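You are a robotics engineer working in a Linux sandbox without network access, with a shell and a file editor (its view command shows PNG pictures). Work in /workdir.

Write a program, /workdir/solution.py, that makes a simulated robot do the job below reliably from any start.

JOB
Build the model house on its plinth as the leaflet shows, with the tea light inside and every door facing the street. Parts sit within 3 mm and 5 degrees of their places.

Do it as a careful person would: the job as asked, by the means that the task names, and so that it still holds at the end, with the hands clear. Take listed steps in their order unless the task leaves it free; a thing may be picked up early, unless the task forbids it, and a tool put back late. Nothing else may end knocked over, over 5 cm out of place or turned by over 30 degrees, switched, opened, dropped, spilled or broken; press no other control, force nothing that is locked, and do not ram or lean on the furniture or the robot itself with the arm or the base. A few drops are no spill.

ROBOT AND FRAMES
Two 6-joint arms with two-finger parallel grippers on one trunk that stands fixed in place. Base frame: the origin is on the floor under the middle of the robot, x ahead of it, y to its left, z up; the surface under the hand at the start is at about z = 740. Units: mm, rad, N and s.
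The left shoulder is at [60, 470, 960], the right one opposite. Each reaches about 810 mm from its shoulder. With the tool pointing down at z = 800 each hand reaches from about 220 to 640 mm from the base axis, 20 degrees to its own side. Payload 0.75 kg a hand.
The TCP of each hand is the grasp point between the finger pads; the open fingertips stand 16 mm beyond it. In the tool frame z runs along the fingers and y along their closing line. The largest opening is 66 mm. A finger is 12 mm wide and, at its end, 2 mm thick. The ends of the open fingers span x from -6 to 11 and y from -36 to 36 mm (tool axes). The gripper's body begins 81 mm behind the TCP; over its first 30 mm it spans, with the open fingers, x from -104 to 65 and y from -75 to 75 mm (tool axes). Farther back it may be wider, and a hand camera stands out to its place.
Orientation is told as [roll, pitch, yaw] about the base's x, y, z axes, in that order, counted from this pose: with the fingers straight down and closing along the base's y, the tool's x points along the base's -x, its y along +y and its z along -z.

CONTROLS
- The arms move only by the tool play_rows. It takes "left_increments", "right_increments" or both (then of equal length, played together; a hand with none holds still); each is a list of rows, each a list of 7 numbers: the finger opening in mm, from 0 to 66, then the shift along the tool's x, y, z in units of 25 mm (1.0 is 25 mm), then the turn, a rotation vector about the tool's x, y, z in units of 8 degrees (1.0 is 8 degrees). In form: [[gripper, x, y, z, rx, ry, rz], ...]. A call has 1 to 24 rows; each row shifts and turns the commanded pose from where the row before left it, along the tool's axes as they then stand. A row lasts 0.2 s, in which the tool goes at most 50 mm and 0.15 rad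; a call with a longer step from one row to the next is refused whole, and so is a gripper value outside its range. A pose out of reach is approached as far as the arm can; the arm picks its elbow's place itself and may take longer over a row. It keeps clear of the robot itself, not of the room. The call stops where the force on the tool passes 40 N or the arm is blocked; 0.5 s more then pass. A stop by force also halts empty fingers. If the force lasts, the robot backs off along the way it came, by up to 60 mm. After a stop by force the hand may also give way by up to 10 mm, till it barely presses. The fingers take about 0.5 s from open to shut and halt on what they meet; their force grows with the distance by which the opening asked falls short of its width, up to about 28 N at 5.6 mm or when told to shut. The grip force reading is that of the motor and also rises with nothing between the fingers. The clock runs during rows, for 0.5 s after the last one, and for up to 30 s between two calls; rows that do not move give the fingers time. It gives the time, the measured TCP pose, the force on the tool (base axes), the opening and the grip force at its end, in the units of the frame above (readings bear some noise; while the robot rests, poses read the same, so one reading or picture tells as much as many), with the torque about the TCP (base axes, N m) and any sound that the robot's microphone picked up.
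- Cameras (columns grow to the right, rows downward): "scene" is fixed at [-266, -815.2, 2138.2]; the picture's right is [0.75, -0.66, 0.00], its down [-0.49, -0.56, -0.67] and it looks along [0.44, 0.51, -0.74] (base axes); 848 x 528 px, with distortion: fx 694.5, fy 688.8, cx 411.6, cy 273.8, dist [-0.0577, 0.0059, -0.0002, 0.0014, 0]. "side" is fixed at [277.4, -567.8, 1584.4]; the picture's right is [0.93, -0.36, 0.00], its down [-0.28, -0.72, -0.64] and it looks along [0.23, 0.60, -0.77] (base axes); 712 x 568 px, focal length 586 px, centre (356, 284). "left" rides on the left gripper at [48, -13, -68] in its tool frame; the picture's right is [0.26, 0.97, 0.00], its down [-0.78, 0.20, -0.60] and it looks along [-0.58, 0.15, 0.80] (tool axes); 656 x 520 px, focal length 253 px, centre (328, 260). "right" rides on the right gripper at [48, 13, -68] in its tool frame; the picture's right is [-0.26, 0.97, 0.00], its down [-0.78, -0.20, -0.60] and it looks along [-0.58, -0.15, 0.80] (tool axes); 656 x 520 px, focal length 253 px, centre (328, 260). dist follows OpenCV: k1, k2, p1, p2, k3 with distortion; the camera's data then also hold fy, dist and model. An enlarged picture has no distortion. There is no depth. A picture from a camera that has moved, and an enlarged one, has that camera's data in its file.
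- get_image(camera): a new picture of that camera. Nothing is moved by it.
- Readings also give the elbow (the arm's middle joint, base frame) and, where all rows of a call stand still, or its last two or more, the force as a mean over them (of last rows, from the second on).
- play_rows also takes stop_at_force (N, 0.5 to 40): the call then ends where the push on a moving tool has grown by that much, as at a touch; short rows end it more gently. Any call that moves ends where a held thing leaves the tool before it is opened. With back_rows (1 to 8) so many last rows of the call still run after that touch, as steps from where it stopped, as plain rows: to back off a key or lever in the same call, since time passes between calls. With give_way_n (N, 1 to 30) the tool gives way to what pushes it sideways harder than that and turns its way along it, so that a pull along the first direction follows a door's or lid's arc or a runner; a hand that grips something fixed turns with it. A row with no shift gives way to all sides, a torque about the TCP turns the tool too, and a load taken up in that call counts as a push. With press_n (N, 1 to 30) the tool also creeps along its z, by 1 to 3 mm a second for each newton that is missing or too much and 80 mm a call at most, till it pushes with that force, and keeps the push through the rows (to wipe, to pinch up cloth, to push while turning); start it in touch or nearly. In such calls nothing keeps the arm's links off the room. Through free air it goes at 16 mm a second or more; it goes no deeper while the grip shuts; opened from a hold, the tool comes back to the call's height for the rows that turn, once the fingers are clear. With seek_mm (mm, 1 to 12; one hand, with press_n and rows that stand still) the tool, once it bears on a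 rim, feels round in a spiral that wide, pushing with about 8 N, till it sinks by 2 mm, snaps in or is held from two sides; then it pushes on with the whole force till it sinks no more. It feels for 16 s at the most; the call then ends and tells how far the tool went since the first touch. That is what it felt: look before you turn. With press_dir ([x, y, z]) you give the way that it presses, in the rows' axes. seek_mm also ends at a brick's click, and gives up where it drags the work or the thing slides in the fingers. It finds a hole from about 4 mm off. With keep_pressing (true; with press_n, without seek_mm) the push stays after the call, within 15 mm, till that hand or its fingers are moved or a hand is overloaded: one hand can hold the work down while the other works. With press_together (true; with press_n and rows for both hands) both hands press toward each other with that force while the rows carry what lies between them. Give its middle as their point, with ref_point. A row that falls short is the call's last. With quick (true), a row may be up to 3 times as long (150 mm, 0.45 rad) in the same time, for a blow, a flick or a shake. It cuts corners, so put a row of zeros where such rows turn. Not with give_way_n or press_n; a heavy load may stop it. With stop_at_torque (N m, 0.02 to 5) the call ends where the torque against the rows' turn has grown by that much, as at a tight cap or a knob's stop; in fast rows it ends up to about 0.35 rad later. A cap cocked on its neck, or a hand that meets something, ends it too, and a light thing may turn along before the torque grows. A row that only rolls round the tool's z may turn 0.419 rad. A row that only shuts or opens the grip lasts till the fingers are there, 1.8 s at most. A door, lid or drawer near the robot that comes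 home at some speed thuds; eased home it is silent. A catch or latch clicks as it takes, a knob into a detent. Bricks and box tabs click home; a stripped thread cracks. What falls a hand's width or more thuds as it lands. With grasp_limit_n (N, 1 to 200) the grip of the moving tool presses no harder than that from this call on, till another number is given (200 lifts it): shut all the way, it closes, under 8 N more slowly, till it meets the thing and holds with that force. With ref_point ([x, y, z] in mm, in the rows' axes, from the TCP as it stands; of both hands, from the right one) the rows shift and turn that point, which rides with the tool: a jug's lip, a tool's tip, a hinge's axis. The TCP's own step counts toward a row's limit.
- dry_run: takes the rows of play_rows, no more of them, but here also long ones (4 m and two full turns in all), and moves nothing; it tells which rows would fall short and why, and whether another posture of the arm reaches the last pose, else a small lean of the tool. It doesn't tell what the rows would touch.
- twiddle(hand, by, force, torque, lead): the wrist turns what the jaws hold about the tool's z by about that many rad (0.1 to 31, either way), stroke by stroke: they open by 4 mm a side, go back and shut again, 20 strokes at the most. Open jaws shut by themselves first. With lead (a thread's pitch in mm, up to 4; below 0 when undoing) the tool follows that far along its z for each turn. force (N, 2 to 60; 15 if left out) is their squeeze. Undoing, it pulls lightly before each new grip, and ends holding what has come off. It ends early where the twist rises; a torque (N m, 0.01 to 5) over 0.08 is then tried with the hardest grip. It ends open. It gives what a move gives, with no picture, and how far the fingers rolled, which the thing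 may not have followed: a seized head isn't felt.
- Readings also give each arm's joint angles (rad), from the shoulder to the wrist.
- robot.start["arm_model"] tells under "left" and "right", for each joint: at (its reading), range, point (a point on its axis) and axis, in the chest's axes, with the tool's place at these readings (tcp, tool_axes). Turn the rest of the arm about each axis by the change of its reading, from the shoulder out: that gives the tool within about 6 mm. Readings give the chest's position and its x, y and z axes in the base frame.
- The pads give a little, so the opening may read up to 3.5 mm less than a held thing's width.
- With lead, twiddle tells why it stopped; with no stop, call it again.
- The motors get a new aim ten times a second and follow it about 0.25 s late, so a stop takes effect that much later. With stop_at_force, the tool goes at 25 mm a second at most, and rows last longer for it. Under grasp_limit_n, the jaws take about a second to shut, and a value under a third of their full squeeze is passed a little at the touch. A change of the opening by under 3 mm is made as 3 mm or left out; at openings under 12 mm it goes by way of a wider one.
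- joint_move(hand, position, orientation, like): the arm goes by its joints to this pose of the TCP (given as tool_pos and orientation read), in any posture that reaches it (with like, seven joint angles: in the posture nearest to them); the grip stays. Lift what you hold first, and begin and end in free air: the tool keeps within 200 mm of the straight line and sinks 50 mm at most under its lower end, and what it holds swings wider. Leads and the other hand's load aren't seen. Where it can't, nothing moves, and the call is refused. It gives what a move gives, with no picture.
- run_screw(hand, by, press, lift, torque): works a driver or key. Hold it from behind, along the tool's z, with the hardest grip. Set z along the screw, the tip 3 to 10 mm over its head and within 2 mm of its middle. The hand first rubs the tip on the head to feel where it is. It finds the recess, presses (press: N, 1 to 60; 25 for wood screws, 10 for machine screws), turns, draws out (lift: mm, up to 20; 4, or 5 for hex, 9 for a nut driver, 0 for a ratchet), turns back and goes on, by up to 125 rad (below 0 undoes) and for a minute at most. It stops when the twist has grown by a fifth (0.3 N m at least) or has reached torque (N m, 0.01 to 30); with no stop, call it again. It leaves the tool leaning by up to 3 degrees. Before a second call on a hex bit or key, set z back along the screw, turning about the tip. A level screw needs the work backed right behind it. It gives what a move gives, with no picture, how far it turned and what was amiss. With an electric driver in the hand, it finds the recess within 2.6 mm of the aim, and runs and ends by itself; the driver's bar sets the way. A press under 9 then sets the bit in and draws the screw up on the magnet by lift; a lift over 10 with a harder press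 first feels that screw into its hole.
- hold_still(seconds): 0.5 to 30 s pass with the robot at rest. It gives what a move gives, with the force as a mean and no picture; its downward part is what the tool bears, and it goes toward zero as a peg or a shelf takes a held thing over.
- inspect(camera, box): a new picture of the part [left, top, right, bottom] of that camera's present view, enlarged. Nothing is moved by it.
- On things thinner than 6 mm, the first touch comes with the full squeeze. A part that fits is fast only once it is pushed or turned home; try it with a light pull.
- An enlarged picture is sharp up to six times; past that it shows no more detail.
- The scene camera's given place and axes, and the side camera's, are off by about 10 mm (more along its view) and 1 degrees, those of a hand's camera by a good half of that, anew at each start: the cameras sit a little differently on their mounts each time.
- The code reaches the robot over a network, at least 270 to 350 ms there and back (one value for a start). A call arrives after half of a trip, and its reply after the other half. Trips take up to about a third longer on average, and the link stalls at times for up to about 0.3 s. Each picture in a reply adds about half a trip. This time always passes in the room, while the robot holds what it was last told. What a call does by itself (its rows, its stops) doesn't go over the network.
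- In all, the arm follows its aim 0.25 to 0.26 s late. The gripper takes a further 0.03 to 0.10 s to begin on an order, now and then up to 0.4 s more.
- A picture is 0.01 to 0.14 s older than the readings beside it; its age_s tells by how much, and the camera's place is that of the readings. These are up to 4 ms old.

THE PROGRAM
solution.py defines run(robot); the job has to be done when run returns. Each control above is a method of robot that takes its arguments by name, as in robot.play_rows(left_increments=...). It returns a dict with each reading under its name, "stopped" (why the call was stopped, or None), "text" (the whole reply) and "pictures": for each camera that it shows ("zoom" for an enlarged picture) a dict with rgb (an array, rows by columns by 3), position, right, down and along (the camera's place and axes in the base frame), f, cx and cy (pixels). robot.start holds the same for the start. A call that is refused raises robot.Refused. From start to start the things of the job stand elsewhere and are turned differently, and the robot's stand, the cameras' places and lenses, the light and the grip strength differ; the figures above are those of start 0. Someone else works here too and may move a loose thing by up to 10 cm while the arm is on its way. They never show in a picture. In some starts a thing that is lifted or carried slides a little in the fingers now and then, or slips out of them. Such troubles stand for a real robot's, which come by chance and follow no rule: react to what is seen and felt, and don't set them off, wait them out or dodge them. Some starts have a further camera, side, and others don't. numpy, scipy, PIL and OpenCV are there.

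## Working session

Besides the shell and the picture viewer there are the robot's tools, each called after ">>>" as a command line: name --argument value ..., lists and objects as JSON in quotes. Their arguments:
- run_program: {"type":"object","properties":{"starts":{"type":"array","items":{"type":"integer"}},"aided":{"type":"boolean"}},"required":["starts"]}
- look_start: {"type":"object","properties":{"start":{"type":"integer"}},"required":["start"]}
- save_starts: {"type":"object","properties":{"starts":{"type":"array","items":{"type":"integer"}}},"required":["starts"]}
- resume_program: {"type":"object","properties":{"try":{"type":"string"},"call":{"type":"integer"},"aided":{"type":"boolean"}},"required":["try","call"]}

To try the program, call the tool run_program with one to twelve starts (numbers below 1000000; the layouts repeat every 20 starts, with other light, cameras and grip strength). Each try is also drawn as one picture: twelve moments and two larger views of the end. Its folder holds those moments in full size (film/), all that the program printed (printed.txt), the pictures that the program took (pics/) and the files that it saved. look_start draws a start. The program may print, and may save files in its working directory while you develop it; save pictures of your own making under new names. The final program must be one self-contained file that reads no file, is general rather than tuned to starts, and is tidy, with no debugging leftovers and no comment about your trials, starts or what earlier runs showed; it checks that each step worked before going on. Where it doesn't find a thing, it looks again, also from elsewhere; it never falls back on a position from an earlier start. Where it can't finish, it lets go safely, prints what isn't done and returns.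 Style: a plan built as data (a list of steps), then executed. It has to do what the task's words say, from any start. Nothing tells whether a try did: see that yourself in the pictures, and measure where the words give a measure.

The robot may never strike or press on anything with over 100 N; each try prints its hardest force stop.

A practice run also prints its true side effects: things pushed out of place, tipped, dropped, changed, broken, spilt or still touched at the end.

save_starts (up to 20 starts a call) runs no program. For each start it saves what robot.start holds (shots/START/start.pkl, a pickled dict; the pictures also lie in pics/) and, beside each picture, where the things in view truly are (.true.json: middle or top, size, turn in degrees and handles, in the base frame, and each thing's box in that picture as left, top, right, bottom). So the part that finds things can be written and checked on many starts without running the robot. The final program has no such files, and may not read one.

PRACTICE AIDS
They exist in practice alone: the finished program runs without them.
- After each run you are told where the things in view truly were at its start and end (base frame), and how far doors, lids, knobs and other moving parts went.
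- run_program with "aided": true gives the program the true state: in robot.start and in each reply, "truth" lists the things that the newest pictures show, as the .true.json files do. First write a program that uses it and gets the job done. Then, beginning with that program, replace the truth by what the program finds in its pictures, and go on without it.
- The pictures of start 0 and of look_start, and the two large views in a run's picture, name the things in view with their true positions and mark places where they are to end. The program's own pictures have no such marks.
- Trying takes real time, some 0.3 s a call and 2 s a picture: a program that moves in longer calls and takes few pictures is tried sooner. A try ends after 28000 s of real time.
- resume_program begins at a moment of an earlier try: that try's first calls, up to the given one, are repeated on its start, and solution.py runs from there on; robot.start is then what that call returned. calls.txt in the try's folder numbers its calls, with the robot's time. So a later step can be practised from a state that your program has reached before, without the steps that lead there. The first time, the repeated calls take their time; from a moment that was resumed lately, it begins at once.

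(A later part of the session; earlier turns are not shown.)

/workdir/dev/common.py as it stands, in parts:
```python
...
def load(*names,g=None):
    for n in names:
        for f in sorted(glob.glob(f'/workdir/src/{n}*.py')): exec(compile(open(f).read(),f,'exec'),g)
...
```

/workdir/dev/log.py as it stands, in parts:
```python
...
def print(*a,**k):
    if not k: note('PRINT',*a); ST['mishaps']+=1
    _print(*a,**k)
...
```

>>> run_program --starts '[101,102,103,104,105,106,107,108,109,110]' --aided false

```text
start 101: the program ran to its end; ended at 1752 s after 683 calls; force stops 0; side effects: none; picture: runs/018_start101/film.png
truly, at the start (base frame, mm): tea light middle [522.0, 197.0, 766.0], turned 23.0 degrees; shop storey middle [667.0, 112.0, 769.0], turned 123.0 degrees; teal storey middle [595.0, 215.0, 771.0], turned -91.0 degrees; pink storey middle [568.0, 338.0, 771.0], turned 164.0 degrees; flower trough middle [450.0, 281.0, 763.0], turned 26.0 degrees; flower trough middle [440.0, 373.0, 751.0], turned 17.0 degrees; balcony floor middle [667.0, -161.0, 759.0], turned -65.0 degrees; balcony floor middle [601.0, -262.0, 760.0], turned -90.0 degrees; roof terrace middle [513.0, -350.0, 758.0], turned -90.0 degrees; stair hut middle [455.0, -183.0, 770.0], turned -94.0 degrees; water tank middle [543.0, -162.0, 769.0], turned -102.0 degrees; street lamp middle [623.0, -347.0, 811.0], turned -90.0 degrees; street plinth middle [548.0, -22.0, 757.0], turned -90.0 degrees; storey board middle [550.0, 216.0, 744.0], turned -91.0 degrees; balcony board middle [558.0, -262.0, 752.0], turned -90.0 degrees
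truly, at the end (base frame, mm): tea light middle [570.0, -22.0, 784.0], turned -55.0 degrees; shop storey middle [570.0, -22.0, 789.0], turned -90.0 degrees; teal storey middle [569.0, -22.0, 840.0], turned -89.0 degrees; pink storey middle [570.0, -21.0, 891.0], turned -89.0 degrees; flower trough middle [518.0, -22.0, 832.0], turned -90.0 degrees; flower trough middle [519.0, -23.0, 883.0], turned -89.0 degrees; balcony floor middle [557.0, -22.0, 868.0], turned -89.0 degrees; balcony floor middle [557.0, -22.0, 817.0], turned -90.0 degrees; roof terrace middle [570.0, -21.0, 917.0], turned -89.0 degrees; stair hut middle [590.0, -21.0, 940.0], turned -89.0 degrees; water tank middle [550.0, -21.0, 940.0], turned -89.0 degrees; street lamp middle [498.0, -70.0, 813.0], turned 0.0 degrees; balcony board middle [558.0, -262.0, 752.0], turned -90.0 degrees; checked napkin middle [573.0, -484.0, 764.0], its own corners [[555.0, -579.0, 752.0], [615.0, -477.0, 740.0], [524.0, -388.0, 740.0], [470.0, -527.0, 741.0]], 24% lying open; storey board middle [550.0, 216.0, 744.0], turned -91.0 degrees; orange t-shirt middle [559.0, 506.0, 772.0], its own corners (two of the hem, then the upper outer ends) [[563.0, 427.0, 741.0], [555.0, 499.0, 741.0], [657.0, 555.0, 741.0], [482.0, 451.0, 741.0]], the middle of its top edge [581.0, 590.0, 745.0], 20% lying open
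The house is built.

start 102: the program ran to its end; ended at 1825 s after 726 calls; force stops 0; side effects: none; picture: runs/018_start102/film.png
truly, at the start (base frame, mm): tea light middle [521.0, 162.0, 766.0], turned 60.0 degrees; shop storey middle [643.0, 174.0, 771.0], turned 140.0 degrees; teal storey middle [447.0, 308.0, 771.0], turned -109.0 degrees; pink storey middle [597.0, 363.0, 769.0], turned 95.0 degrees; flower trough middle [561.0, 274.0, 763.0], turned 129.0 degrees; flower trough middle [663.0, 285.0, 762.0], turned 42.0 degrees; balcony floor middle [599.0, -161.0, 760.0], turned 32.0 degrees; balcony floor middle [661.0, -286.0, 760.0], turned 91.0 degrees; roof terrace middle [513.0, -350.0, 758.0], turned -90.0 degrees; stair hut middle [470.0, -123.0, 767.0], turned -92.0 degrees; water tank middle [558.0, -271.0, 769.0], turned -62.0 degrees; street lamp middle [623.0, -347.0, 811.0], turned -90.0 degrees; storey board middle [553.0, 223.0, 744.0], turned -89.0 degrees; street plinth middle [548.0, -22.0, 757.0], turned -90.0 degrees; balcony board middle [558.0, -262.0, 752.0], turned -90.0 degrees; orange t-shirt middle [559.0, 506.0, 772.0], its own corners (two of the hem, then the upper outer ends) [[563.0, 427.0, 741.0], [555.0, 499.0, 741.0], [657.0, 555.0, 741.0], [482.0, 451.0, 741.0]], the middle of its top edge [581.0, 590.0, 745.0], 20% lying open
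truly, at the end (base frame, mm): tea light middle [570.0, -22.0, 784.0], turned -2.0 degrees; shop storey middle [570.0, -22.0, 789.0], turned -90.0 degrees; teal storey middle [570.0, -21.0, 840.0], turned -90.0 degrees; pink storey middle [570.0, -21.0, 891.0], turned -90.0 degrees; flower trough middle [519.0, -23.0, 832.0], turned 90.0 degrees; flower trough middle [518.0, -21.0, 883.0], turned 91.0 degrees; balcony floor middle [558.0, -21.0, 868.0], turned -90.0 degrees; balcony floor middle [558.0, -22.0, 817.0], turned -90.0 degrees; roof terrace middle [569.0, -21.0, 917.0], turned -90.0 degrees; stair hut middle [589.0, -22.0, 940.0], turned -90.0 degrees; water tank middle [549.0, -21.0, 940.0], turned 90.0 degrees; street lamp middle [498.0, -70.0, 813.0], turned -90.0 degrees; balcony board middle [558.0, -262.0, 752.0], turned -90.0 degrees; orange t-shirt middle [559.0, 506.0, 772.0], its own corners (two of the hem, then the upper outer ends) [[563.0, 427.0, 741.0], [555.0, 499.0, 741.0], [657.0, 555.0, 741.0], [482.0, 451.0, 741.0]], the middle of its top edge [581.0, 590.0, 745.0], 20% lying open; storey board middle [553.0, 223.0, 744.0], turned -89.0 degrees; checked napkin middle [574.0, -484.0, 764.0], its own corners [[552.0, -581.0, 757.0], [617.0, -478.0, 740.0], [524.0, -388.0, 740.0], [470.0, -526.0, 741.0]], 24% lying open
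Mishap: stopped in row 6 (right hand): the held thing left the tool; the commanded pose is now the measured one.
Mishap: stopped in row 6 (right hand): the held thing left the tool; the commanded pose is now the measured one.
The house is built.

start 103: the program ran to its end; ended at 1711 s after 710 calls; force stops 0; side effects: none; picture: runs/018_start103/film.png
truly, at the start (base frame, mm): tea light middle [496.0, 73.0, 762.0], turned 115.0 degrees; shop storey middle [595.0, 131.0, 771.0], turned -88.0 degrees; teal storey middle [627.0, 224.0, 771.0], turned -111.0 degrees; pink storey middle [463.0, 302.0, 771.0], turned 109.0 degrees; flower trough middle [500.0, 180.0, 763.0], turned -168.0 degrees; flower trough middle [479.0, 230.0, 763.0], turned -25.0 degrees; balcony floor middle [567.0, -173.0, 760.0], turned -71.0 degrees; balcony floor middle [601.0, -262.0, 760.0], turned -90.0 degrees; roof terrace middle [513.0, -350.0, 758.0], turned -90.0 degrees; stair hut middle [458.0, -195.0, 770.0], turned 94.0 degrees; water tank middle [474.0, -268.0, 769.0], turned -157.0 degrees; street lamp middle [623.0, -347.0, 811.0], turned -90.0 degrees; street plinth middle [548.0, -22.0, 757.0], turned -90.0 degrees; balcony board middle [558.0, -262.0, 752.0], turned -90.0 degrees; storey board middle [547.0, 217.0, 744.0], turned -88.0 degrees
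truly, at the end (base frame, mm): tea light middle [570.0, -22.0, 784.0], turned 166.0 degrees; shop storey middle [570.0, -22.0, 789.0], turned -90.0 degrees; teal storey middle [571.0, -22.0, 840.0], turned -90.0 degrees; pink storey middle [571.0, -22.0, 891.0], turned -90.0 degrees; flower trough middle [519.0, -21.0, 832.0], turned 89.0 degrees; flower trough middle [520.0, -22.0, 883.0], turned -90.0 degrees; balcony floor middle [559.0, -21.0, 868.0], turned -89.0 degrees; balcony floor middle [559.0, -21.0, 817.0], turned -90.0 degrees; roof terrace middle [570.0, -22.0, 917.0], turned 90.0 degrees; stair hut middle [591.0, -22.0, 940.0], turned -90.0 degrees; water tank middle [550.0, -21.0, 940.0], turned -90.0 degrees; street lamp middle [498.0, -70.0, 813.0], turned -89.0 degrees; storey board middle [547.0, 217.0, 744.0], turned -88.0 degrees; balcony board middle [558.0, -262.0, 752.0], turned -90.0 degrees; checked napkin middle [573.0, -484.0, 764.0], its own corners [[555.0, -578.0, 751.0], [615.0, -478.0, 740.0], [524.0, -388.0, 740.0], [470.0, -527.0, 741.0]], 24% lying open; orange t-shirt middle [559.0, 506.0, 772.0], its own corners (two of the hem, then the upper outer ends) [[563.0, 427.0, 741.0], [555.0, 499.0, 741.0], [657.0, 555.0, 741.0], [482.0, 451.0, 741.0]], the middle of its top edge [581.0, 590.0, 745.0], 20% lying open
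The house is built.

start 104: the program ran to its end; ended at 1679 s after 669 calls; force stops 1, the hardest at 40 N; side effects: none; picture: runs/018_start104/film.png
truly, at the start (base frame, mm): tea light middle [556.0, 149.0, 766.0], turned -121.0 degrees; shop storey middle [664.0, 100.0, 768.0], turned -50.0 degrees; teal storey middle [636.0, 208.0, 771.0], turned 1.0 degrees; pink storey middle [476.0, 238.0, 771.0], turned -72.0 degrees; flower trough middle [567.0, 245.0, 763.0], turned 2.0 degrees; flower trough middle [523.0, 317.0, 763.0], turned 20.0 degrees; balcony floor middle [648.0, -182.0, 760.0], turned 135.0 degrees; balcony floor middle [654.0, -287.0, 760.0], turned 89.0 degrees; roof terrace middle [513.0, -350.0, 758.0], turned -90.0 degrees; stair hut middle [506.0, -167.0, 770.0], turned -150.0 degrees; water tank middle [488.0, -262.0, 769.0], turned -90.0 degrees; street lamp middle [623.0, -347.0, 811.0], turned -90.0 degrees; storey board middle [558.0, 218.0, 744.0], turned -90.0 degrees; street plinth middle [548.0, -22.0, 757.0], turned -90.0 degrees
truly, at the end (base frame, mm): tea light middle [571.0, -22.0, 784.0], turned -180.0 degrees; shop storey middle [570.0, -22.0, 789.0], turned -90.0 degrees; teal storey middle [570.0, -22.0, 840.0], turned -89.0 degrees; pink storey middle [571.0, -21.0, 891.0], turned -89.0 degrees; flower trough middle [519.0, -22.0, 832.0], turned 90.0 degrees; flower trough middle [519.0, -23.0, 883.0], turned -88.0 degrees; balcony floor middle [558.0, -22.0, 817.0], turned -90.0 degrees; balcony floor middle [558.0, -22.0, 868.0], turned -89.0 degrees; roof terrace middle [570.0, -21.0, 917.0], turned -89.0 degrees; stair hut middle [591.0, -21.0, 940.0], turned -89.0 degrees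; water tank middle [550.0, -22.0, 940.0], turned -89.0 degrees; street lamp middle [498.0, -70.0, 813.0], turned 3.0 degrees; balcony board middle [558.0, -262.0, 752.0], turned -90.0 degrees; checked napkin middle [573.0, -484.0, 764.0], its own corners [[554.0, -579.0, 752.0], [614.0, -478.0, 740.0], [524.0, -388.0, 740.0], [470.0, -527.0, 741.0]], 24% lying open; storey board middle [558.0, 218.0, 744.0], turned -90.0 degrees; orange t-shirt middle [559.0, 506.0, 772.0], its own corners (two of the hem, then the upper outer ends) [[563.0, 427.0, 741.0], [555.0, 499.0, 741.0], [657.0, 555.0, 741.0], [482.0, 451.0, 741.0]], the middle of its top edge [581.0, 590.0, 745.0], 20% lying open
Mishap: stopped in row 8 (right hand): the force on the tool passed its limit at 40 N (the readings are from after the stop); the commanded pose is now the measured one.
The house is built.

start 105: the program ran to its end; ended at 10 s after 5 calls; force stops 1, the hardest at 45 N; side effects: none; picture: runs/018_start105/film.png
truly, at the start (base frame, mm): tea light middle [696.0, 105.0, 755.0], turned -93.0 degrees; shop storey middle [567.0, 115.0, 771.0], turned 156.0 degrees; teal storey middle [603.0, 218.0, 771.0], turned -90.0 degrees; pink storey middle [631.0, 336.0, 771.0], turned -135.0 degrees; flower trough middle [520.0, 309.0, 763.0], turned -118.0 degrees; flower trough middle [463.0, 285.0, 763.0], turned -112.0 degrees; balcony floor middle [634.0, -164.0, 760.0], turned 180.0 degrees; balcony floor middle [601.0, -262.0, 760.0], turned -90.0 degrees; roof terrace middle [513.0, -350.0, 758.0], turned -90.0 degrees; stair hut middle [442.0, -179.0, 767.0], turned -115.0 degrees; water tank middle [555.0, -174.0, 769.0], turned -72.0 degrees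; street lamp middle [623.0, -347.0, 811.0], turned -90.0 degrees; storey board middle [558.0, 218.0, 744.0], turned -90.0 degrees; street plinth middle [548.0, -22.0, 757.0], turned -90.0 degrees; orange t-shirt middle [559.0, 506.0, 772.0], its own corners (two of the hem, then the upper outer ends) [[563.0, 427.0, 741.0], [555.0, 499.0, 741.0], [657.0, 555.0, 741.0], [482.0, 451.0, 741.0]], the middle of its top edge [581.0, 590.0, 745.0], 20% lying open
truly, at the end (base frame, mm): tea light middle [696.0, 105.0, 755.0], turned -93.0 degrees; shop storey middle [567.0, 115.0, 771.0], turned 156.0 degrees; teal storey middle [603.0, 218.0, 771.0], turned -90.0 degrees; pink storey middle [631.0, 336.0, 771.0], turned -135.0 degrees; flower trough middle [520.0, 309.0, 763.0], turned -118.0 degrees; flower trough middle [463.0, 285.0, 763.0], turned -112.0 degrees; balcony floor middle [634.0, -164.0, 760.0], turned 180.0 degrees; balcony floor middle [601.0, -262.0, 760.0], turned -90.0 degrees; roof terrace middle [513.0, -350.0, 758.0], turned -90.0 degrees; stair hut middle [442.0, -179.0, 767.0], turned -115.0 degrees; water tank middle [555.0, -174.0, 769.0], turned -72.0 degrees; street lamp middle [623.0, -347.0, 811.0], turned -90.0 degrees; storey board middle [558.0, 218.0, 744.0], turned -90.0 degrees; orange t-shirt middle [559.0, 506.0, 772.0], its own corners (two of the hem, then the upper outer ends) [[563.0, 427.0, 741.0], [555.0, 499.0, 741.0], [657.0, 555.0, 741.0], [482.0, 451.0, 741.0]], the middle of its top edge [581.0, 590.0, 745.0], 20% lying open
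Mishap: stopped in row 7 (right hand): the arm was blocked (hand on something outside); the commanded pose is now the measured one.
Mishap: stopped in row 4 (right hand): the arm was blocked (hand on something outside); the commanded pose is now the measured one.
Mishap: stopped in row 4 (right hand): the arm was blocked; the commanded pose is now the measured one.
Mishap: stopped in row 5 (right hand): the force on the tool passed its limit at 45 N (the readings are from after the stop); the commanded pose is now the measured one.
Not done: tea light, shop, lower floor, teal storey, lower trough, upper floor, pink storey, upper trough, roof, stair hut, water tank, street lamp.

start 106: the program ran to its end; ended at 1699 s after 677 calls; force stops 0; side effects: none; picture: runs/018_start106/film.png
truly, at the start (base frame, mm): tea light middle [441.0, 286.0, 762.0], turned 80.0 degrees; shop storey middle [650.0, 109.0, 770.0], turned -8.0 degrees; teal storey middle [603.0, 218.0, 771.0], turned -90.0 degrees; pink storey middle [609.0, 347.0, 771.0], turned 162.0 degrees; flower trough middle [519.0, 231.0, 763.0], turned 158.0 degrees; flower trough middle [527.0, 334.0, 763.0], turned -134.0 degrees; balcony floor middle [589.0, -185.0, 760.0], turned -81.0 degrees; balcony floor middle [601.0, -262.0, 760.0], turned -90.0 degrees; roof terrace middle [513.0, -350.0, 758.0], turned -90.0 degrees; stair hut middle [473.0, -115.0, 766.0], turned -174.0 degrees; water tank middle [488.0, -262.0, 769.0], turned -90.0 degrees; street lamp middle [623.0, -347.0, 811.0], turned -90.0 degrees; storey board middle [558.0, 218.0, 744.0], turned -90.0 degrees; street plinth middle [548.0, -22.0, 757.0], turned -90.0 degrees; orange t-shirt middle [559.0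, 506.0, 772.0], its own corners (two of the hem, then the upper outer ends) [[563.0, 427.0, 741.0], [555.0, 499.0, 741.0], [657.0, 555.0, 741.0], [482.0, 451.0, 741.0]], the middle of its top edge [581.0, 590.0, 745.0], 20% lying open
truly, at the end (base frame, mm): tea light middle [570.0, -22.0, 784.0], turned -127.0 degrees; shop storey middle [570.0, -22.0, 789.0], turned -90.0 degrees; teal storey middle [569.0, -21.0, 840.0], turned -90.0 degrees; pink storey middle [570.0, -21.0, 891.0], turned -90.0 degrees; flower trough middle [518.0, -22.0, 883.0], turned 90.0 degrees; flower trough middle [517.0, -23.0, 832.0], turned 90.0 degrees; balcony floor middle [558.0, -21.0, 868.0], turned -90.0 degrees; balcony floor middle [558.0, -22.0, 817.0], turned -90.0 degrees; roof terrace middle [570.0, -22.0, 917.0], turned -90.0 degrees; stair hut middle [590.0, -22.0, 940.0], turned -91.0 degrees; water tank middle [549.0, -22.0, 940.0], turned -90.0 degrees; street lamp middle [498.0, -70.0, 813.0], turned 0.0 degrees; storey board middle [558.0, 218.0, 744.0], turned -90.0 degrees; orange t-shirt middle [559.0, 506.0, 772.0], its own corners (two of the hem, then the upper outer ends) [[563.0, 427.0, 741.0], [555.0, 499.0, 741.0], [657.0, 555.0, 741.0], [482.0, 451.0, 741.0]], the middle of its top edge [581.0, 590.0, 745.0], 20% lying open; balcony board middle [559.0, -261.0, 752.0], turned -90.0 degrees; checked napkin middle [573.0, -484.0, 764.0], its own corners [[555.0, -578.0, 751.0], [614.0, -478.0, 740.0], [524.0, -387.0, 740.0], [470.0, -526.0, 741.0]], 24% lying open
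The house is built.

start 107: the program ran to its end; ended at 1753 s after 657 calls; force stops 0; side effects: none; picture: runs/018_start107/film.png
truly, at the start (base frame, mm): tea light middle [442.0, 330.0, 762.0], turned -147.0 degrees; shop storey middle [618.0, 192.0, 771.0], turned 166.0 degrees; teal storey middle [637.0, 280.0, 771.0], turned -90.0 degrees; pink storey middle [534.0, 326.0, 771.0], turned -150.0 degrees; flower trough middle [498.0, 218.0, 763.0], turned -90.0 degrees; flower trough middle [459.0, 109.0, 763.0], turned -71.0 degrees; balcony floor middle [609.0, -169.0, 759.0], turned -96.0 degrees; balcony floor middle [599.0, -259.0, 759.0], turned -96.0 degrees; roof terrace middle [503.0, -337.0, 757.0], turned -96.0 degrees; stair hut middle [447.0, -144.0, 766.0], turned -79.0 degrees; water tank middle [499.0, -254.0, 769.0], turned -22.0 degrees; street lamp middle [612.0, -346.0, 810.0], turned -96.0 degrees; storey board middle [558.0, 218.0, 744.0], turned -90.0 degrees; street plinth middle [548.0, -22.0, 757.0], turned -90.0 degrees; balcony board middle [557.0, -254.0, 752.0], turned -96.0 degrees; orange t-shirt middle [559.0, 506.0, 772.0], its own corners (two of the hem, then the upper outer ends) [[563.0, 427.0, 741.0], [555.0, 499.0, 741.0], [657.0, 555.0, 741.0], [482.0, 451.0, 741.0]], the middle of its top edge [581.0, 590.0, 745.0], 20% lying open
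truly, at the end (base frame, mm): tea light middle [570.0, -23.0, 784.0], turned 9.0 degrees; shop storey middle [570.0, -22.0, 789.0], turned -90.0 degrees; teal storey middle [569.0, -22.0, 840.0], turned -90.0 degrees; pink storey middle [570.0, -23.0, 891.0], turned -90.0 degrees; flower trough middle [519.0, -22.0, 883.0], turned -90.0 degrees; flower trough middle [518.0, -22.0, 832.0], turned -89.0 degrees; balcony floor middle [558.0, -22.0, 817.0], turned -90.0 degrees; balcony floor middle [558.0, -22.0, 868.0], turned -90.0 degrees; roof terrace middle [570.0, -22.0, 917.0], turned -90.0 degrees; stair hut middle [590.0, -23.0, 940.0], turned -89.0 degrees; water tank middle [550.0, -23.0, 940.0], turned -90.0 degrees; street lamp middle [498.0, -70.0, 813.0], turned 0.0 degrees; balcony board middle [557.0, -254.0, 752.0], turned -96.0 degrees; storey board middle [558.0, 218.0, 744.0], turned -90.0 degrees; checked napkin middle [572.0, -486.0, 765.0], its own corners [[547.0, -581.0, 759.0], [614.0, -477.0, 740.0], [524.0, -388.0, 740.0], [469.0, -525.0, 742.0]], 24% lying open; orange t-shirt middle [559.0, 506.0, 772.0], its own corners (two of the hem, then the upper outer ends) [[563.0, 427.0, 741.0], [555.0, 499.0, 741.0], [657.0, 555.0, 741.0], [482.0, 451.0, 741.0]], the middle of its top edge [581.0, 590.0, 745.0], 20% lying open
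The house is built.

start 108: the program ran to its end; ended at 1636 s after 651 calls; force stops 0; side effects: none; picture: runs/018_start108/film.png
truly, at the start (base frame, mm): tea light middle [468.0, 192.0, 766.0], turned -139.0 degrees; shop storey middle [577.0, 115.0, 771.0], turned -7.0 degrees; teal storey middle [629.0, 224.0, 771.0], turned -97.0 degrees; pink storey middle [586.0, 304.0, 771.0], turned -83.0 degrees; flower trough middle [523.0, 221.0, 763.0], turned -56.0 degrees; flower trough middle [456.0, 262.0, 763.0], turned 80.0 degrees; balcony floor middle [613.0, -164.0, 759.0], turned -95.0 degrees; balcony floor middle [605.0, -254.0, 759.0], turned -95.0 degrees; roof terrace middle [510.0, -334.0, 757.0], turned -95.0 degrees; stair hut middle [473.0, -131.0, 769.0], turned 176.0 degrees; water tank middle [486.0, -213.0, 769.0], turned 21.0 degrees; street lamp middle [619.0, -341.0, 810.0], turned -95.0 degrees; storey board middle [552.0, 211.0, 744.0], turned -83.0 degrees; street plinth middle [548.0, -22.0, 757.0], turned -90.0 degrees
truly, at the end (base frame, mm): tea light middle [571.0, -23.0, 784.0], turned 138.0 degrees; shop storey middle [570.0, -22.0, 789.0], turned -90.0 degrees; teal storey middle [569.0, -22.0, 840.0], turned -90.0 degrees; pink storey middle [569.0, -21.0, 891.0], turned -90.0 degrees; flower trough middle [518.0, -22.0, 883.0], turned -90.0 degrees; flower trough middle [518.0, -23.0, 832.0], turned -89.0 degrees; balcony floor middle [557.0, -21.0, 868.0], turned -90.0 degrees; balcony floor middle [557.0, -22.0, 817.0], turned -90.0 degrees; roof terrace middle [569.0, -21.0, 917.0], turned -90.0 degrees; stair hut middle [590.0, -22.0, 940.0], turned -91.0 degrees; water tank middle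 [549.0, -21.0, 940.0], turned -91.0 degrees; street lamp middle [498.0, -70.0, 813.0], turned -89.0 degrees; storey board middle [552.0, 211.0, 744.0], turned -83.0 degrees; orange t-shirt middle [559.0, 506.0, 772.0], its own corners (two of the hem, then the upper outer ends) [[563.0, 427.0, 741.0], [555.0, 499.0, 741.0], [657.0, 555.0, 741.0], [482.0, 451.0, 741.0]], the middle of its top edge [581.0, 590.0, 745.0], 20% lying open; balcony board middle [562.0, -250.0, 752.0], turned -95.0 degrees; checked napkin middle [572.0, -486.0, 765.0], its own corners [[547.0, -581.0, 759.0], [614.0, -477.0, 740.0], [524.0, -388.0, 740.0], [469.0, -525.0, 742.0]], 24% lying open
Mishap: stopped in row 6 (right hand): the held thing left the tool; the commanded pose is now the measured one.
The house is built.

start 109: the program ran to its end; ended at 1620 s after 645 calls; force stops 0; side effects: none; picture: runs/018_start109/film.png
truly, at the start (base frame, mm): tea light middle [466.0, 291.0, 766.0], turned 111.0 degrees; shop storey middle [616.0, 111.0, 771.0], turned -155.0 degrees; teal storey middle [533.0, 116.0, 771.0], turned -178.0 degrees; pink storey middle [592.0, 342.0, 771.0], turned 167.0 degrees; flower trough middle [428.0, 122.0, 751.0], turned -107.0 degrees; flower trough middle [510.0, 311.0, 763.0], turned -98.0 degrees; balcony floor middle [565.0, -160.0, 759.0], turned 174.0 degrees; balcony floor middle [663.0, -274.0, 759.0], turned 76.0 degrees; roof terrace middle [511.0, -345.0, 757.0], turned -89.0 degrees; stair hut middle [483.0, -168.0, 769.0], turned -89.0 degrees; water tank middle [484.0, -258.0, 769.0], turned -89.0 degrees; street lamp middle [621.0, -341.0, 810.0], turned -89.0 degrees; street plinth middle [548.0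, -22.0, 757.0], turned -90.0 degrees; storey board middle [556.0, 222.0, 744.0], turned -88.0 degrees; balcony board middle [554.0, -257.0, 752.0], turned -89.0 degrees; orange t-shirt middle [559.0, 506.0, 772.0], its own corners (two of the hem, then the upper outer ends) [[563.0, 427.0, 741.0], [555.0, 499.0, 741.0], [657.0, 555.0, 741.0], [482.0, 451.0, 741.0]], the middle of its top edge [581.0, 590.0, 745.0], 20% lying open
truly, at the end (base frame, mm): tea light middle [571.0, -23.0, 784.0], turned 13.0 degrees; shop storey middle [570.0, -22.0, 789.0], turned -90.0 degrees; teal storey middle [570.0, -22.0, 840.0], turned -90.0 degrees; pink storey middle [571.0, -21.0, 891.0], turned -89.0 degrees; flower trough middle [519.0, -22.0, 832.0], turned 91.0 degrees; flower trough middle [519.0, -22.0, 883.0], turned 91.0 degrees; balcony floor middle [558.0, -22.0, 817.0], turned -89.0 degrees; balcony floor middle [559.0, -22.0, 868.0], turned -90.0 degrees; roof terrace middle [571.0, -21.0, 917.0], turned 91.0 degrees; stair hut middle [591.0, -21.0, 940.0], turned -90.0 degrees; water tank middle [551.0, -21.0, 940.0], turned -90.0 degrees; street lamp middle [498.0, -70.0, 813.0], turned -90.0 degrees; balcony board middle [554.0, -257.0, 752.0], turned -89.0 degrees; checked napkin middle [572.0, -486.0, 765.0], its own corners [[546.0, -581.0, 759.0], [614.0, -477.0, 740.0], [523.0, -390.0, 740.0], [469.0, -525.0, 742.0]], 24% lying open; storey board middle [556.0, 222.0, 744.0], turned -88.0 degrees; orange t-shirt middle [559.0, 506.0, 772.0], its own corners (two of the hem, then the upper outer ends) [[563.0, 427.0, 741.0], [555.0, 499.0, 741.0], [657.0, 555.0, 741.0], [482.0, 451.0, 741.0]], the middle of its top edge [581.0, 590.0, 745.0], 20% lying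 open
The house is built.

start 110: the program ran to its end; ended at 482 s after 144 calls; force stops 0; side effects: none; picture: runs/018_start110/film.png
truly, at the start (base frame, mm): tea light middle [497.0, 106.0, 766.0], turned -129.0 degrees; shop storey middle [594.0, 146.0, 771.0], turned -23.0 degrees; teal storey middle [591.0, 243.0, 771.0], turned -80.0 degrees; pink storey middle [599.0, 354.0, 771.0], turned 138.0 degrees; flower trough middle [465.0, 229.0, 763.0], turned -112.0 degrees; flower trough middle [459.0, 349.0, 763.0], turned 81.0 degrees; balcony floor middle [571.0, -153.0, 760.0], turned 59.0 degrees; balcony floor middle [601.0, -262.0, 760.0], turned -90.0 degrees; roof terrace middle [513.0, -350.0, 758.0], turned -90.0 degrees; stair hut middle [461.0, -195.0, 770.0], turned 18.0 degrees; water tank middle [488.0, -262.0, 769.0], turned -90.0 degrees; street lamp middle [623.0, -347.0, 811.0], turned -90.0 degrees; storey board middle [547.0, 235.0, 744.0], turned -80.0 degrees; street plinth middle [548.0, -22.0, 757.0], turned -90.0 degrees
truly, at the end (base frame, mm): tea light middle [497.0, 106.0, 766.0], turned -129.0 degrees; shop storey middle [594.0, 146.0, 771.0], turned -23.0 degrees; teal storey middle [591.0, 243.0, 771.0], turned -80.0 degrees; pink storey middle [599.0, 354.0, 771.0], turned 138.0 degrees; flower trough middle [465.0, 229.0, 763.0], turned -112.0 degrees; flower trough middle [459.0, 349.0, 763.0], turned 81.0 degrees; balcony floor middle [571.0, -153.0, 760.0], turned 59.0 degrees; balcony floor middle [601.0, -262.0, 760.0], turned -90.0 degrees; roof terrace middle [513.0, -350.0, 758.0], turned -90.0 degrees; stair hut middle [461.0, -195.0, 770.0], turned 18.0 degrees; water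 tank middle [488.0, -262.0, 769.0], turned -90.0 degrees; street lamp middle [623.0, -347.0, 811.0], turned -90.0 degrees; balcony board middle [558.0, -262.0, 752.0], turned -90.0 degrees; storey board middle [547.0, 235.0, 744.0], turned -80.0 degrees; checked napkin middle [573.0, -484.0, 764.0], its own corners [[554.0, -578.0, 752.0], [615.0, -478.0, 740.0], [524.0, -388.0, 740.0], [471.0, -526.0, 741.0]], 24% lying open; orange t-shirt middle [559.0, 506.0, 772.0], its own corners (two of the hem, then the upper outer ends) [[563.0, 427.0, 741.0], [555.0, 499.0, 741.0], [657.0, 555.0, 741.0], [482.0, 451.0, 741.0]], the middle of its top edge [581.0, 590.0, 745.0], 20% lying open
Mishap: the left camera does not make out the plinth.
Mishap: the left camera does not make out the plinth.
Mishap: the left camera does not make out the plinth.
Not done: tea light, shop, lower floor, teal storey, lower trough, upper floor, pink storey, upper trough, roof, stair hut, water tank, street lamp.
```

View /workdir/runs/018_start105/film.png

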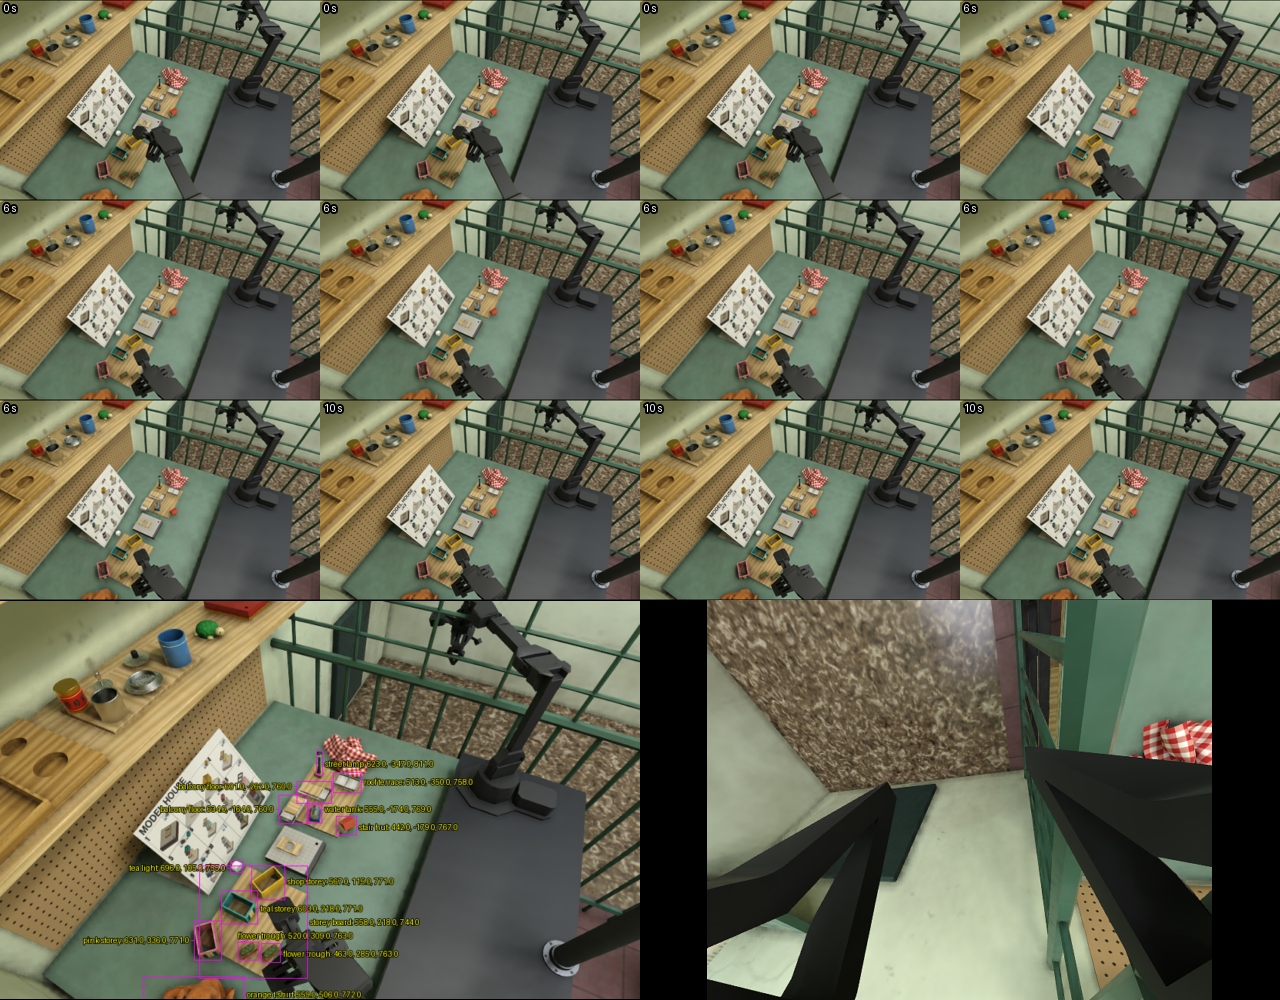

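```bash
cd /workdir; ls runs/018_start105 runs/018_start105/pics runs/018_start105/film; cut -c1-400 runs/018_start105/calls.txt; ls runs/018_start110/pics | head -100 | tr '\n' ' '
```

```text
runs/018_start105:
calls.txt
film
film.png
pics
printed.txt
solution.py

runs/018_start105/film:
00_0s.png
01_0s.png
02_0s.png
03_6s.png
04_6s.png
05_6s.png
06_6s.png
07_6s.png
08_6s.png
09_10s.png
10_10s.png
11_10s.png

runs/018_start105/pics:
000_left.json
000_left.png
000_right.json
000_right.png
000_scene.json
000_scene.png
000_side.json
000_side.png
1 2.2 s play_rows
2 4.5 s play_rows
3 6.4 s play_rows
4 8.1 s play_rows
5 9.8 s play_rows
000_left.json 000_left.png 000_right.json 000_right.png 000_scene.json 000_scene.png 000_side.json 000_side.png 005_right.json 005_right.png 010_zoom.json 010_zoom.png 014_zoom.json 014_zoom.png 017_zoom.json 017_zoom.png 020_zoom.json 020_zoom.png 022_zoom.json 022_zoom.png 025_zoom.json 025_zoom.png 029_zoom.json 029_zoom.png 035_left.json 035_left.png 040_left.json 040_left.png 044_left.json 044_left.png 047_left.json 047_left.png 050_left.json 050_left.png 052_left.json 052_left.png 056_left.json 056_left.png 060_left.json 060_left.png 062_left.json 062_left.png 065_left.json 065_left.png 070_zoom.json 070_zoom.png 074_zoom.json 074_zoom.png 078_zoom.json 078_zoom.png 080_zoom.json 080_zoom.png 083_zoom.json 083_zoom.png 085_zoom.json 085_zoom.png 087_zoom.json 087_zoom.png 091_zoom.json 091_zoom.png 096_left.json 096_left.png 100_left.json 100_left.png 103_left.json 103_left.png 106_left.json 106_left.png 108_left.json 108_left.png 110_left.json 110_left.png 114_left.json 114_left.png 117_left.json 117_left.png 120_left.json 120_left.png 122_left.json 122_left.png 128_zoom.json 128_zoom.png 131_zoom.json 131_zoom.png 135_zoom.json 135_zoom.png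 137_zoom.json 137_zoom.png 139_zoom.json 139_zoom.png 142_zoom.json 142_zoom.png 144_zoom.json 144_zoom.png 147_zoom.json 147_zoom.png 152_left.json 152_left.png 155_left.json 155_left.png 
```

>>> save_starts --starts '[105,110,104]'

```text
shots/105: start.pkl, pics/000_scene.true.json, pics/000_right.true.json, pics/000_left.true.json, pics/000_side.true.json
shots/110: start.pkl, pics/000_scene.true.json, pics/000_right.true.json, pics/000_left.true.json, pics/000_side.true.json
shots/104: start.pkl, pics/000_scene.true.json, pics/000_right.true.json, pics/000_left.true.json, pics/000_side.true.json
```

>>> save_starts --starts '[200,201,202,203,204,205,206,207,208,209,210,211,212,213,214,215,216,217,218,219]'

```text
shots/200: start.pkl, pics/000_scene.true.json, pics/000_right.true.json, pics/000_left.true.json, pics/000_side.true.json
shots/201: start.pkl, pics/000_scene.true.json, pics/000_right.true.json, pics/000_left.true.json, pics/000_side.true.json
shots/202: start.pkl, pics/000_scene.true.json, pics/000_right.true.json, pics/000_left.true.json, pics/000_side.true.json
shots/203: start.pkl, pics/000_scene.true.json, pics/000_right.true.json, pics/000_left.true.json, pics/000_side.true.json
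shots/204: start.pkl, pics/000_scene.true.json, pics/000_right.true.json, pics/000_left.true.json, pics/000_side.true.json
shots/205: start.pkl, pics/000_scene.true.json, pics/000_right.true.json, pics/000_left.true.json, pics/000_side.true.json
shots/206: start.pkl, pics/000_scene.true.json, pics/000_right.true.json, pics/000_left.true.json, pics/000_side.true.json
shots/207: start.pkl, pics/000_scene.true.json, pics/000_right.true.json, pics/000_left.true.json, pics/000_side.true.json
shots/208: start.pkl, pics/000_scene.true.json, pics/000_right.true.json, pics/000_left.true.json, pics/000_side.true.json
shots/209: start.pkl, pics/000_scene.true.json, pics/000_right.true.json, pics/000_left.true.json, pics/000_side.true.json
shots/210: start.pkl, pics/000_scene.true.json, pics/000_right.true.json, pics/000_left.true.json, pics/000_side.true.json
shots/211: start.pkl, pics/000_scene.true.json, pics/000_right.true.json, pics/000_left.true.json, pics/000_side.true.json
shots/212: start.pkl, pics/000_scene.true.json, pics/000_right.true.json, pics/000_left.true.json, pics/000_side.true.json
shots/213: start.pkl, pics/000_scene.true.json, pics/000_right.true.json, pics/000_left.true.json, pics/000_side.true.json
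shots/214: start.pkl, pics/000_scene.true.json, pics/000_right.true.json, pics/000_left.true.json, pics/000_side.true.json
shots/215: start.pkl, pics/000_scene.true.json, pics/000_right.true.json, pics/000_left.true.json, pics/000_side.true.json
shots/216: start.pkl, pics/000_scene.true.json, pics/000_right.true.json, pics/000_left.true.json, pics/000_side.true.json
shots/217: start.pkl, pics/000_scene.true.json, pics/000_right.true.json, pics/000_left.true.json, pics/000_side.true.json
shots/218: start.pkl, pics/000_scene.true.json, pics/000_right.true.json, pics/000_left.true.json, pics/000_side.true.json
shots/219: start.pkl, pics/000_scene.true.json, pics/000_right.true.json, pics/000_left.true.json, pics/000_side.true.json
```

>>> save_starts --starts '[220,221,222,223,224,225,226,227,228,229,230,231,232,233,234,235,236,237,238,239]'

```text
shots/220: start.pkl, pics/000_scene.true.json, pics/000_right.true.json, pics/000_left.true.json, pics/000_side.true.json
shots/221: start.pkl, pics/000_scene.true.json, pics/000_right.true.json, pics/000_left.true.json, pics/000_side.true.json
shots/222: start.pkl, pics/000_scene.true.json, pics/000_right.true.json, pics/000_left.true.json, pics/000_side.true.json
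shots/223: start.pkl, pics/000_scene.true.json, pics/000_right.true.json, pics/000_left.true.json, pics/000_side.true.json
shots/224: start.pkl, pics/000_scene.true.json, pics/000_right.true.json, pics/000_left.true.json, pics/000_side.true.json
shots/225: start.pkl, pics/000_scene.true.json, pics/000_right.true.json, pics/000_left.true.json, pics/000_side.true.json
shots/226: start.pkl, pics/000_scene.true.json, pics/000_right.true.json, pics/000_left.true.json, pics/000_side.true.json
shots/227: start.pkl, pics/000_scene.true.json, pics/000_right.true.json, pics/000_left.true.json, pics/000_side.true.json
shots/228: start.pkl, pics/000_scene.true.json, pics/000_right.true.json, pics/000_left.true.json, pics/000_side.true.json
shots/229: start.pkl, pics/000_scene.true.json, pics/000_right.true.json, pics/000_left.true.json, pics/000_side.true.json
shots/230: start.pkl, pics/000_scene.true.json, pics/000_right.true.json, pics/000_left.true.json, pics/000_side.true.json
shots/231: start.pkl, pics/000_scene.true.json, pics/000_right.true.json, pics/000_left.true.json, pics/000_side.true.json
shots/232: start.pkl, pics/000_scene.true.json, pics/000_right.true.json, pics/000_left.true.json, pics/000_side.true.json
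shots/233: start.pkl, pics/000_scene.true.json, pics/000_right.true.json, pics/000_left.true.json, pics/000_side.true.json
shots/234: start.pkl, pics/000_scene.true.json, pics/000_right.true.json, pics/000_left.true.json, pics/000_side.true.json
shots/235: start.pkl, pics/000_scene.true.json, pics/000_right.true.json, pics/000_left.true.json, pics/000_side.true.json
shots/236: start.pkl, pics/000_scene.true.json, pics/000_right.true.json, pics/000_left.true.json, pics/000_side.true.json
shots/237: start.pkl, pics/000_scene.true.json, pics/000_right.true.json, pics/000_left.true.json, pics/000_side.true.json
shots/238: start.pkl, pics/000_scene.true.json, pics/000_right.true.json, pics/000_left.true.json, pics/000_side.true.json
shots/239: start.pkl, pics/000_scene.true.json, pics/000_right.true.json, pics/000_left.true.json, pics/000_side.true.json
```

```bash
cd /workdir && cat > dev/q1.py <<'E'
import pickle,glob,numpy as np
np.set_printoptions(precision=2,suppress=True,linewidth=200)
for s in sorted(int(d.split('/')[-1]) for d in glob.glob('/workdir/shots/*') if d.split('/')[-1].isdigit()):
    st=pickle.load(open(f'/workdir/shots/{s}/start.pkl','rb'))
    print(s,*[f"{h[0]} {np.array(st[h+'_tool_pos']).round().astype(int)} {np.array(st[h+'_orientation']).round(1)}" for h in('left','right')],'side' in st['pictures'])
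E
python3 dev/q1.py
```

```text
0 l [ 413  234 1015] [ 0.  0. -0.] r [ 334 -111 1009] [-0.  0.  0.] True
1 l [ 362  209 1023] [ 0.  0. -0.] r [ 405 -187  978] [-0.  0.  0.] True
2 l [450 265 982] [ 0.  0. -0.] r [ 342  -84 1037] [-0.  0.  0.] True
3 l [ 333  121 1035] [ 0.  0. -0.] r [ 274  -90 1061] [-0.  0.  0.] True
4 l [ 317  157 1036] [ 0.  0. -0.] r [ 322 -146 1037] [-0.  0.  0.] True
5 l [ 335  115 1047] [ 0.  0. -0.] r [ 328 -132  983] [-0.  0.  0.] True
6 l [ 312  169 1053] [ 0.  0. -0.] r [ 282  -62 1061] [-0.  0.  0.] True
7 l [ 363  207 1017] [ 0.  0. -0.] r [ 333 -114  991] [-0.  0.  0.] True
8 l [ 302  185 1077] [ 0.  0. -0.] r [ 267 -110 1069] [-0.  0.  0.] True
9 l [ 360  213 1058] [ 0.  0. -0.] r [ 277  -82 1066] [-0.  0.  0.] True
10 l [ 319  152 1013] [ 0.  0. -0.] r [ 327 -133 1004] [-0.  0.  0.] True
11 l [ 348  232 1078] [ 0.  0. -0.] r [ 339  -96 1001] [-0.  0.  0.] True
12 l [ 327  135 1000] [ 0.  0. -0.] r [ 327 -132  985] [-0.  0.  0.] True
13 l [ 371  192 1016] [ 0.  0. -0.] r [ 336 -107 1045] [-0.  0.  0.] True
14 l [ 357  217 1000] [ 0.  0. -0.] r [ 324 -140 1027] [-0.  0.  0.] True
15 l [373 188 987] [ 0.  0. -0.] r [ 265 -116 1071] [-0.  0.  0.] True
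16 l [382 169 958] [ 0.  0. -0.] r [ 332 -117  985] [-0.  0.  0.] True
17 l [ 322  149 1056] [ 0.  0. -0.] r [ 332 -119  981] [-0.  0.  0.] True
18 l [ 311  171 1080] [0. 0. 0.] r [ 280  -71 1075] [-0.  0.  0.] True
19 l [ 324  142 1025] [ 0.  0. -0.] r [ 374 -184 1011] [-0.  0.  0.] True
104 l [ 313  166 1042] [ 0.  0. -0.] r [ 273  -92 1061] [-0.  0.  0.] True
105 l [374 184 990] [ 0.  0. -0.] r [ 248 -777 1102] [0. 0. 0.] True
110 l [328 129 991] [ 0.  0. -0.] r [ 268 -107 1062] [-0.  0.  0.] True
200 l [407 271 989] [ 0.  0. -0.] r [ 275 -625  979] [0. 0. 0.] True
201 l [ 325  139 1015] [ 0.  0. -0.] r [ 277  -82 1064] [-0.  0.  0.] True
202 l [ 310  172 1060] [ 0.  0. -0.] r [ 269 -636 1123] [ 0.  0. -0.] True
203 l [ 369  196 1000] [ 0.  0. -0.] r [ 263 -122 1086] [-0.  0.  0.] True
204 l [375 185 995] [ 0.  0. -0.] r [ 330 -125 1033] [-0.  0.  0.] True
205 l [ 333  120 1038] [ 0.  0. -0.] r [ 322 -144  999] [-0.  0.  0.] True
206 l [ 376  182 1002] [ 0.  0. -0.] r [ 330 -125 1002] [-0.  0.  0.] True
207 l [ 369  257 1054] [ 0.  0. -0.] r [ 277  -78 1042] [-0.  0.  0.] True
208 l [414 224 996] [ 0.  0. -0.] r [ 279  -71 1065] [-0.  0.  0.] True
209 l [ 364  206 1047] [ 0.  0. -0.] r [ 338 -100 1031] [-0.  0.  0.] True
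210 l [ 319  152 1032] [ 0.  0. -0.] r [ 274  -91 1054] [-0.  0.  0.] True
211 l [ 349  230 1069] [ 0.  0. -0.] r [ 326 -136 1036] [-0.  0.  0.] True
212 l [ 264  119 1069] [ 0.  0. -0.] r [ 335 -110 1040] [-0.  0.  0.] True
213 l [ 267  112 1079] [ 0.  0. -0.] r [ 336 -105 1028] [-0.  0.  0.] True
214 l [ 261  126 1079] [ 0.  0. -0.] r [ 265 -638 1005] [0. 0. 0.] True
215 l [ 325  142 1021] [ 0.  0. -0.] r [ 329 -127 1049] [-0.  0.  0.] True
216 l [ 261  127 1084] [ 0.  0. -0.] r [ 373 -186  980] [-0.  0.  0.] True
217 l [ 263  124 1069] [ 0.  0. -0.] r [ 377 -178  989] [-0.  0.  0.] True
218 l [ 314  164 1084] [ 0.  0. -0.] r [ 336 -105 1024] [-0.  0.  0.] True
219 l [ 308  174 1084] [ 0.  0. -0.] r [ 275  -88 1064] [-0.  0.  0.] True
220 l [ 315  162 1063] [ 0.  0. -0.] r [ 274 -628 1073] [ 0.  0. -0.] True
221 l [ 327  136 1020] [ 0.  0. -0.] r [ 324 -141 1042] [-0.  0.  0.] True
222 l [ 264  120 1077] [ 0.  0. -0.] r [ 340  -91 1034] [-0.  0.  0.] True
223 l [ 332  122 1054] [ 0.  0. -0.] r [ 322 -146 1038] [-0.  0.  0.] True
224 l [377 178 996] [ 0.  0. -0.] r [ 262 -121 1076] [-0.  0.  0.] True
225 l [ 318  155 1019] [ 0.  0. -0.] r [ 265 -115 1078] [-0.  0.  0.] True
226 l [ 357  218 1022] [ 0.  0. -0.] r [ 331 -124 1048] [-0.  0.  0.] True
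227 l [ 442  318 1008] [ 0.  0. -0.] r [338 -97 987] [-0.  0.  0.] True
228 l [ 326  137 1001] [ 0.  0. -0.] r [ 331 -123 1028] [-0.  0.  0.] True
229 l [ 304  181 1067] [ 0.  0. -0.] r [ 334 -113 1034] [-0.  0.  0.] True
230 l [ 372  190 1006] [ 0.  0. -0.] r [ 332 -118 1035] [-0.  0.  0.] True
231 l [ 307  177 1080] [ 0.  0. -0.] r [ 337 -103 1019] [-0.  0.  0.] True
232 l [ 333  120 1003] [ 0.  0. -0.] r [ 380 -170  989] [-0.  0.  0.] True
233 l [382 167 958] [ 0.  0. -0.] r [ 331 -122 1013] [-0.  0.  0.] True
234 l [ 367  200 1012] [ 0.  0. -0.] r [ 335 -108 1024] [-0.  0.  0.] True
235 l [ 318  157 1047] [ 0.  0. -0.] r [ 324 -143 1033] [-0.  0.  0.] True
236 l [ 261  128 1084] [ 0.  0. -0.] r [ 325 -138  993] [-0.  0.  0.] True
237 l [ 313  166 1036] [ 0.  0. -0.] r [ 269 -106 1063] [-0.  0.  0.] True
238 l [ 324  141 1043] [0. 0. 0.] r [ 324 -140 1026] [-0.  0.  0.] True
239 l [ 325  141 1058] [ 0.  0. -0.] r [ 382 -164  957] [-0.  0.  0.] True
```

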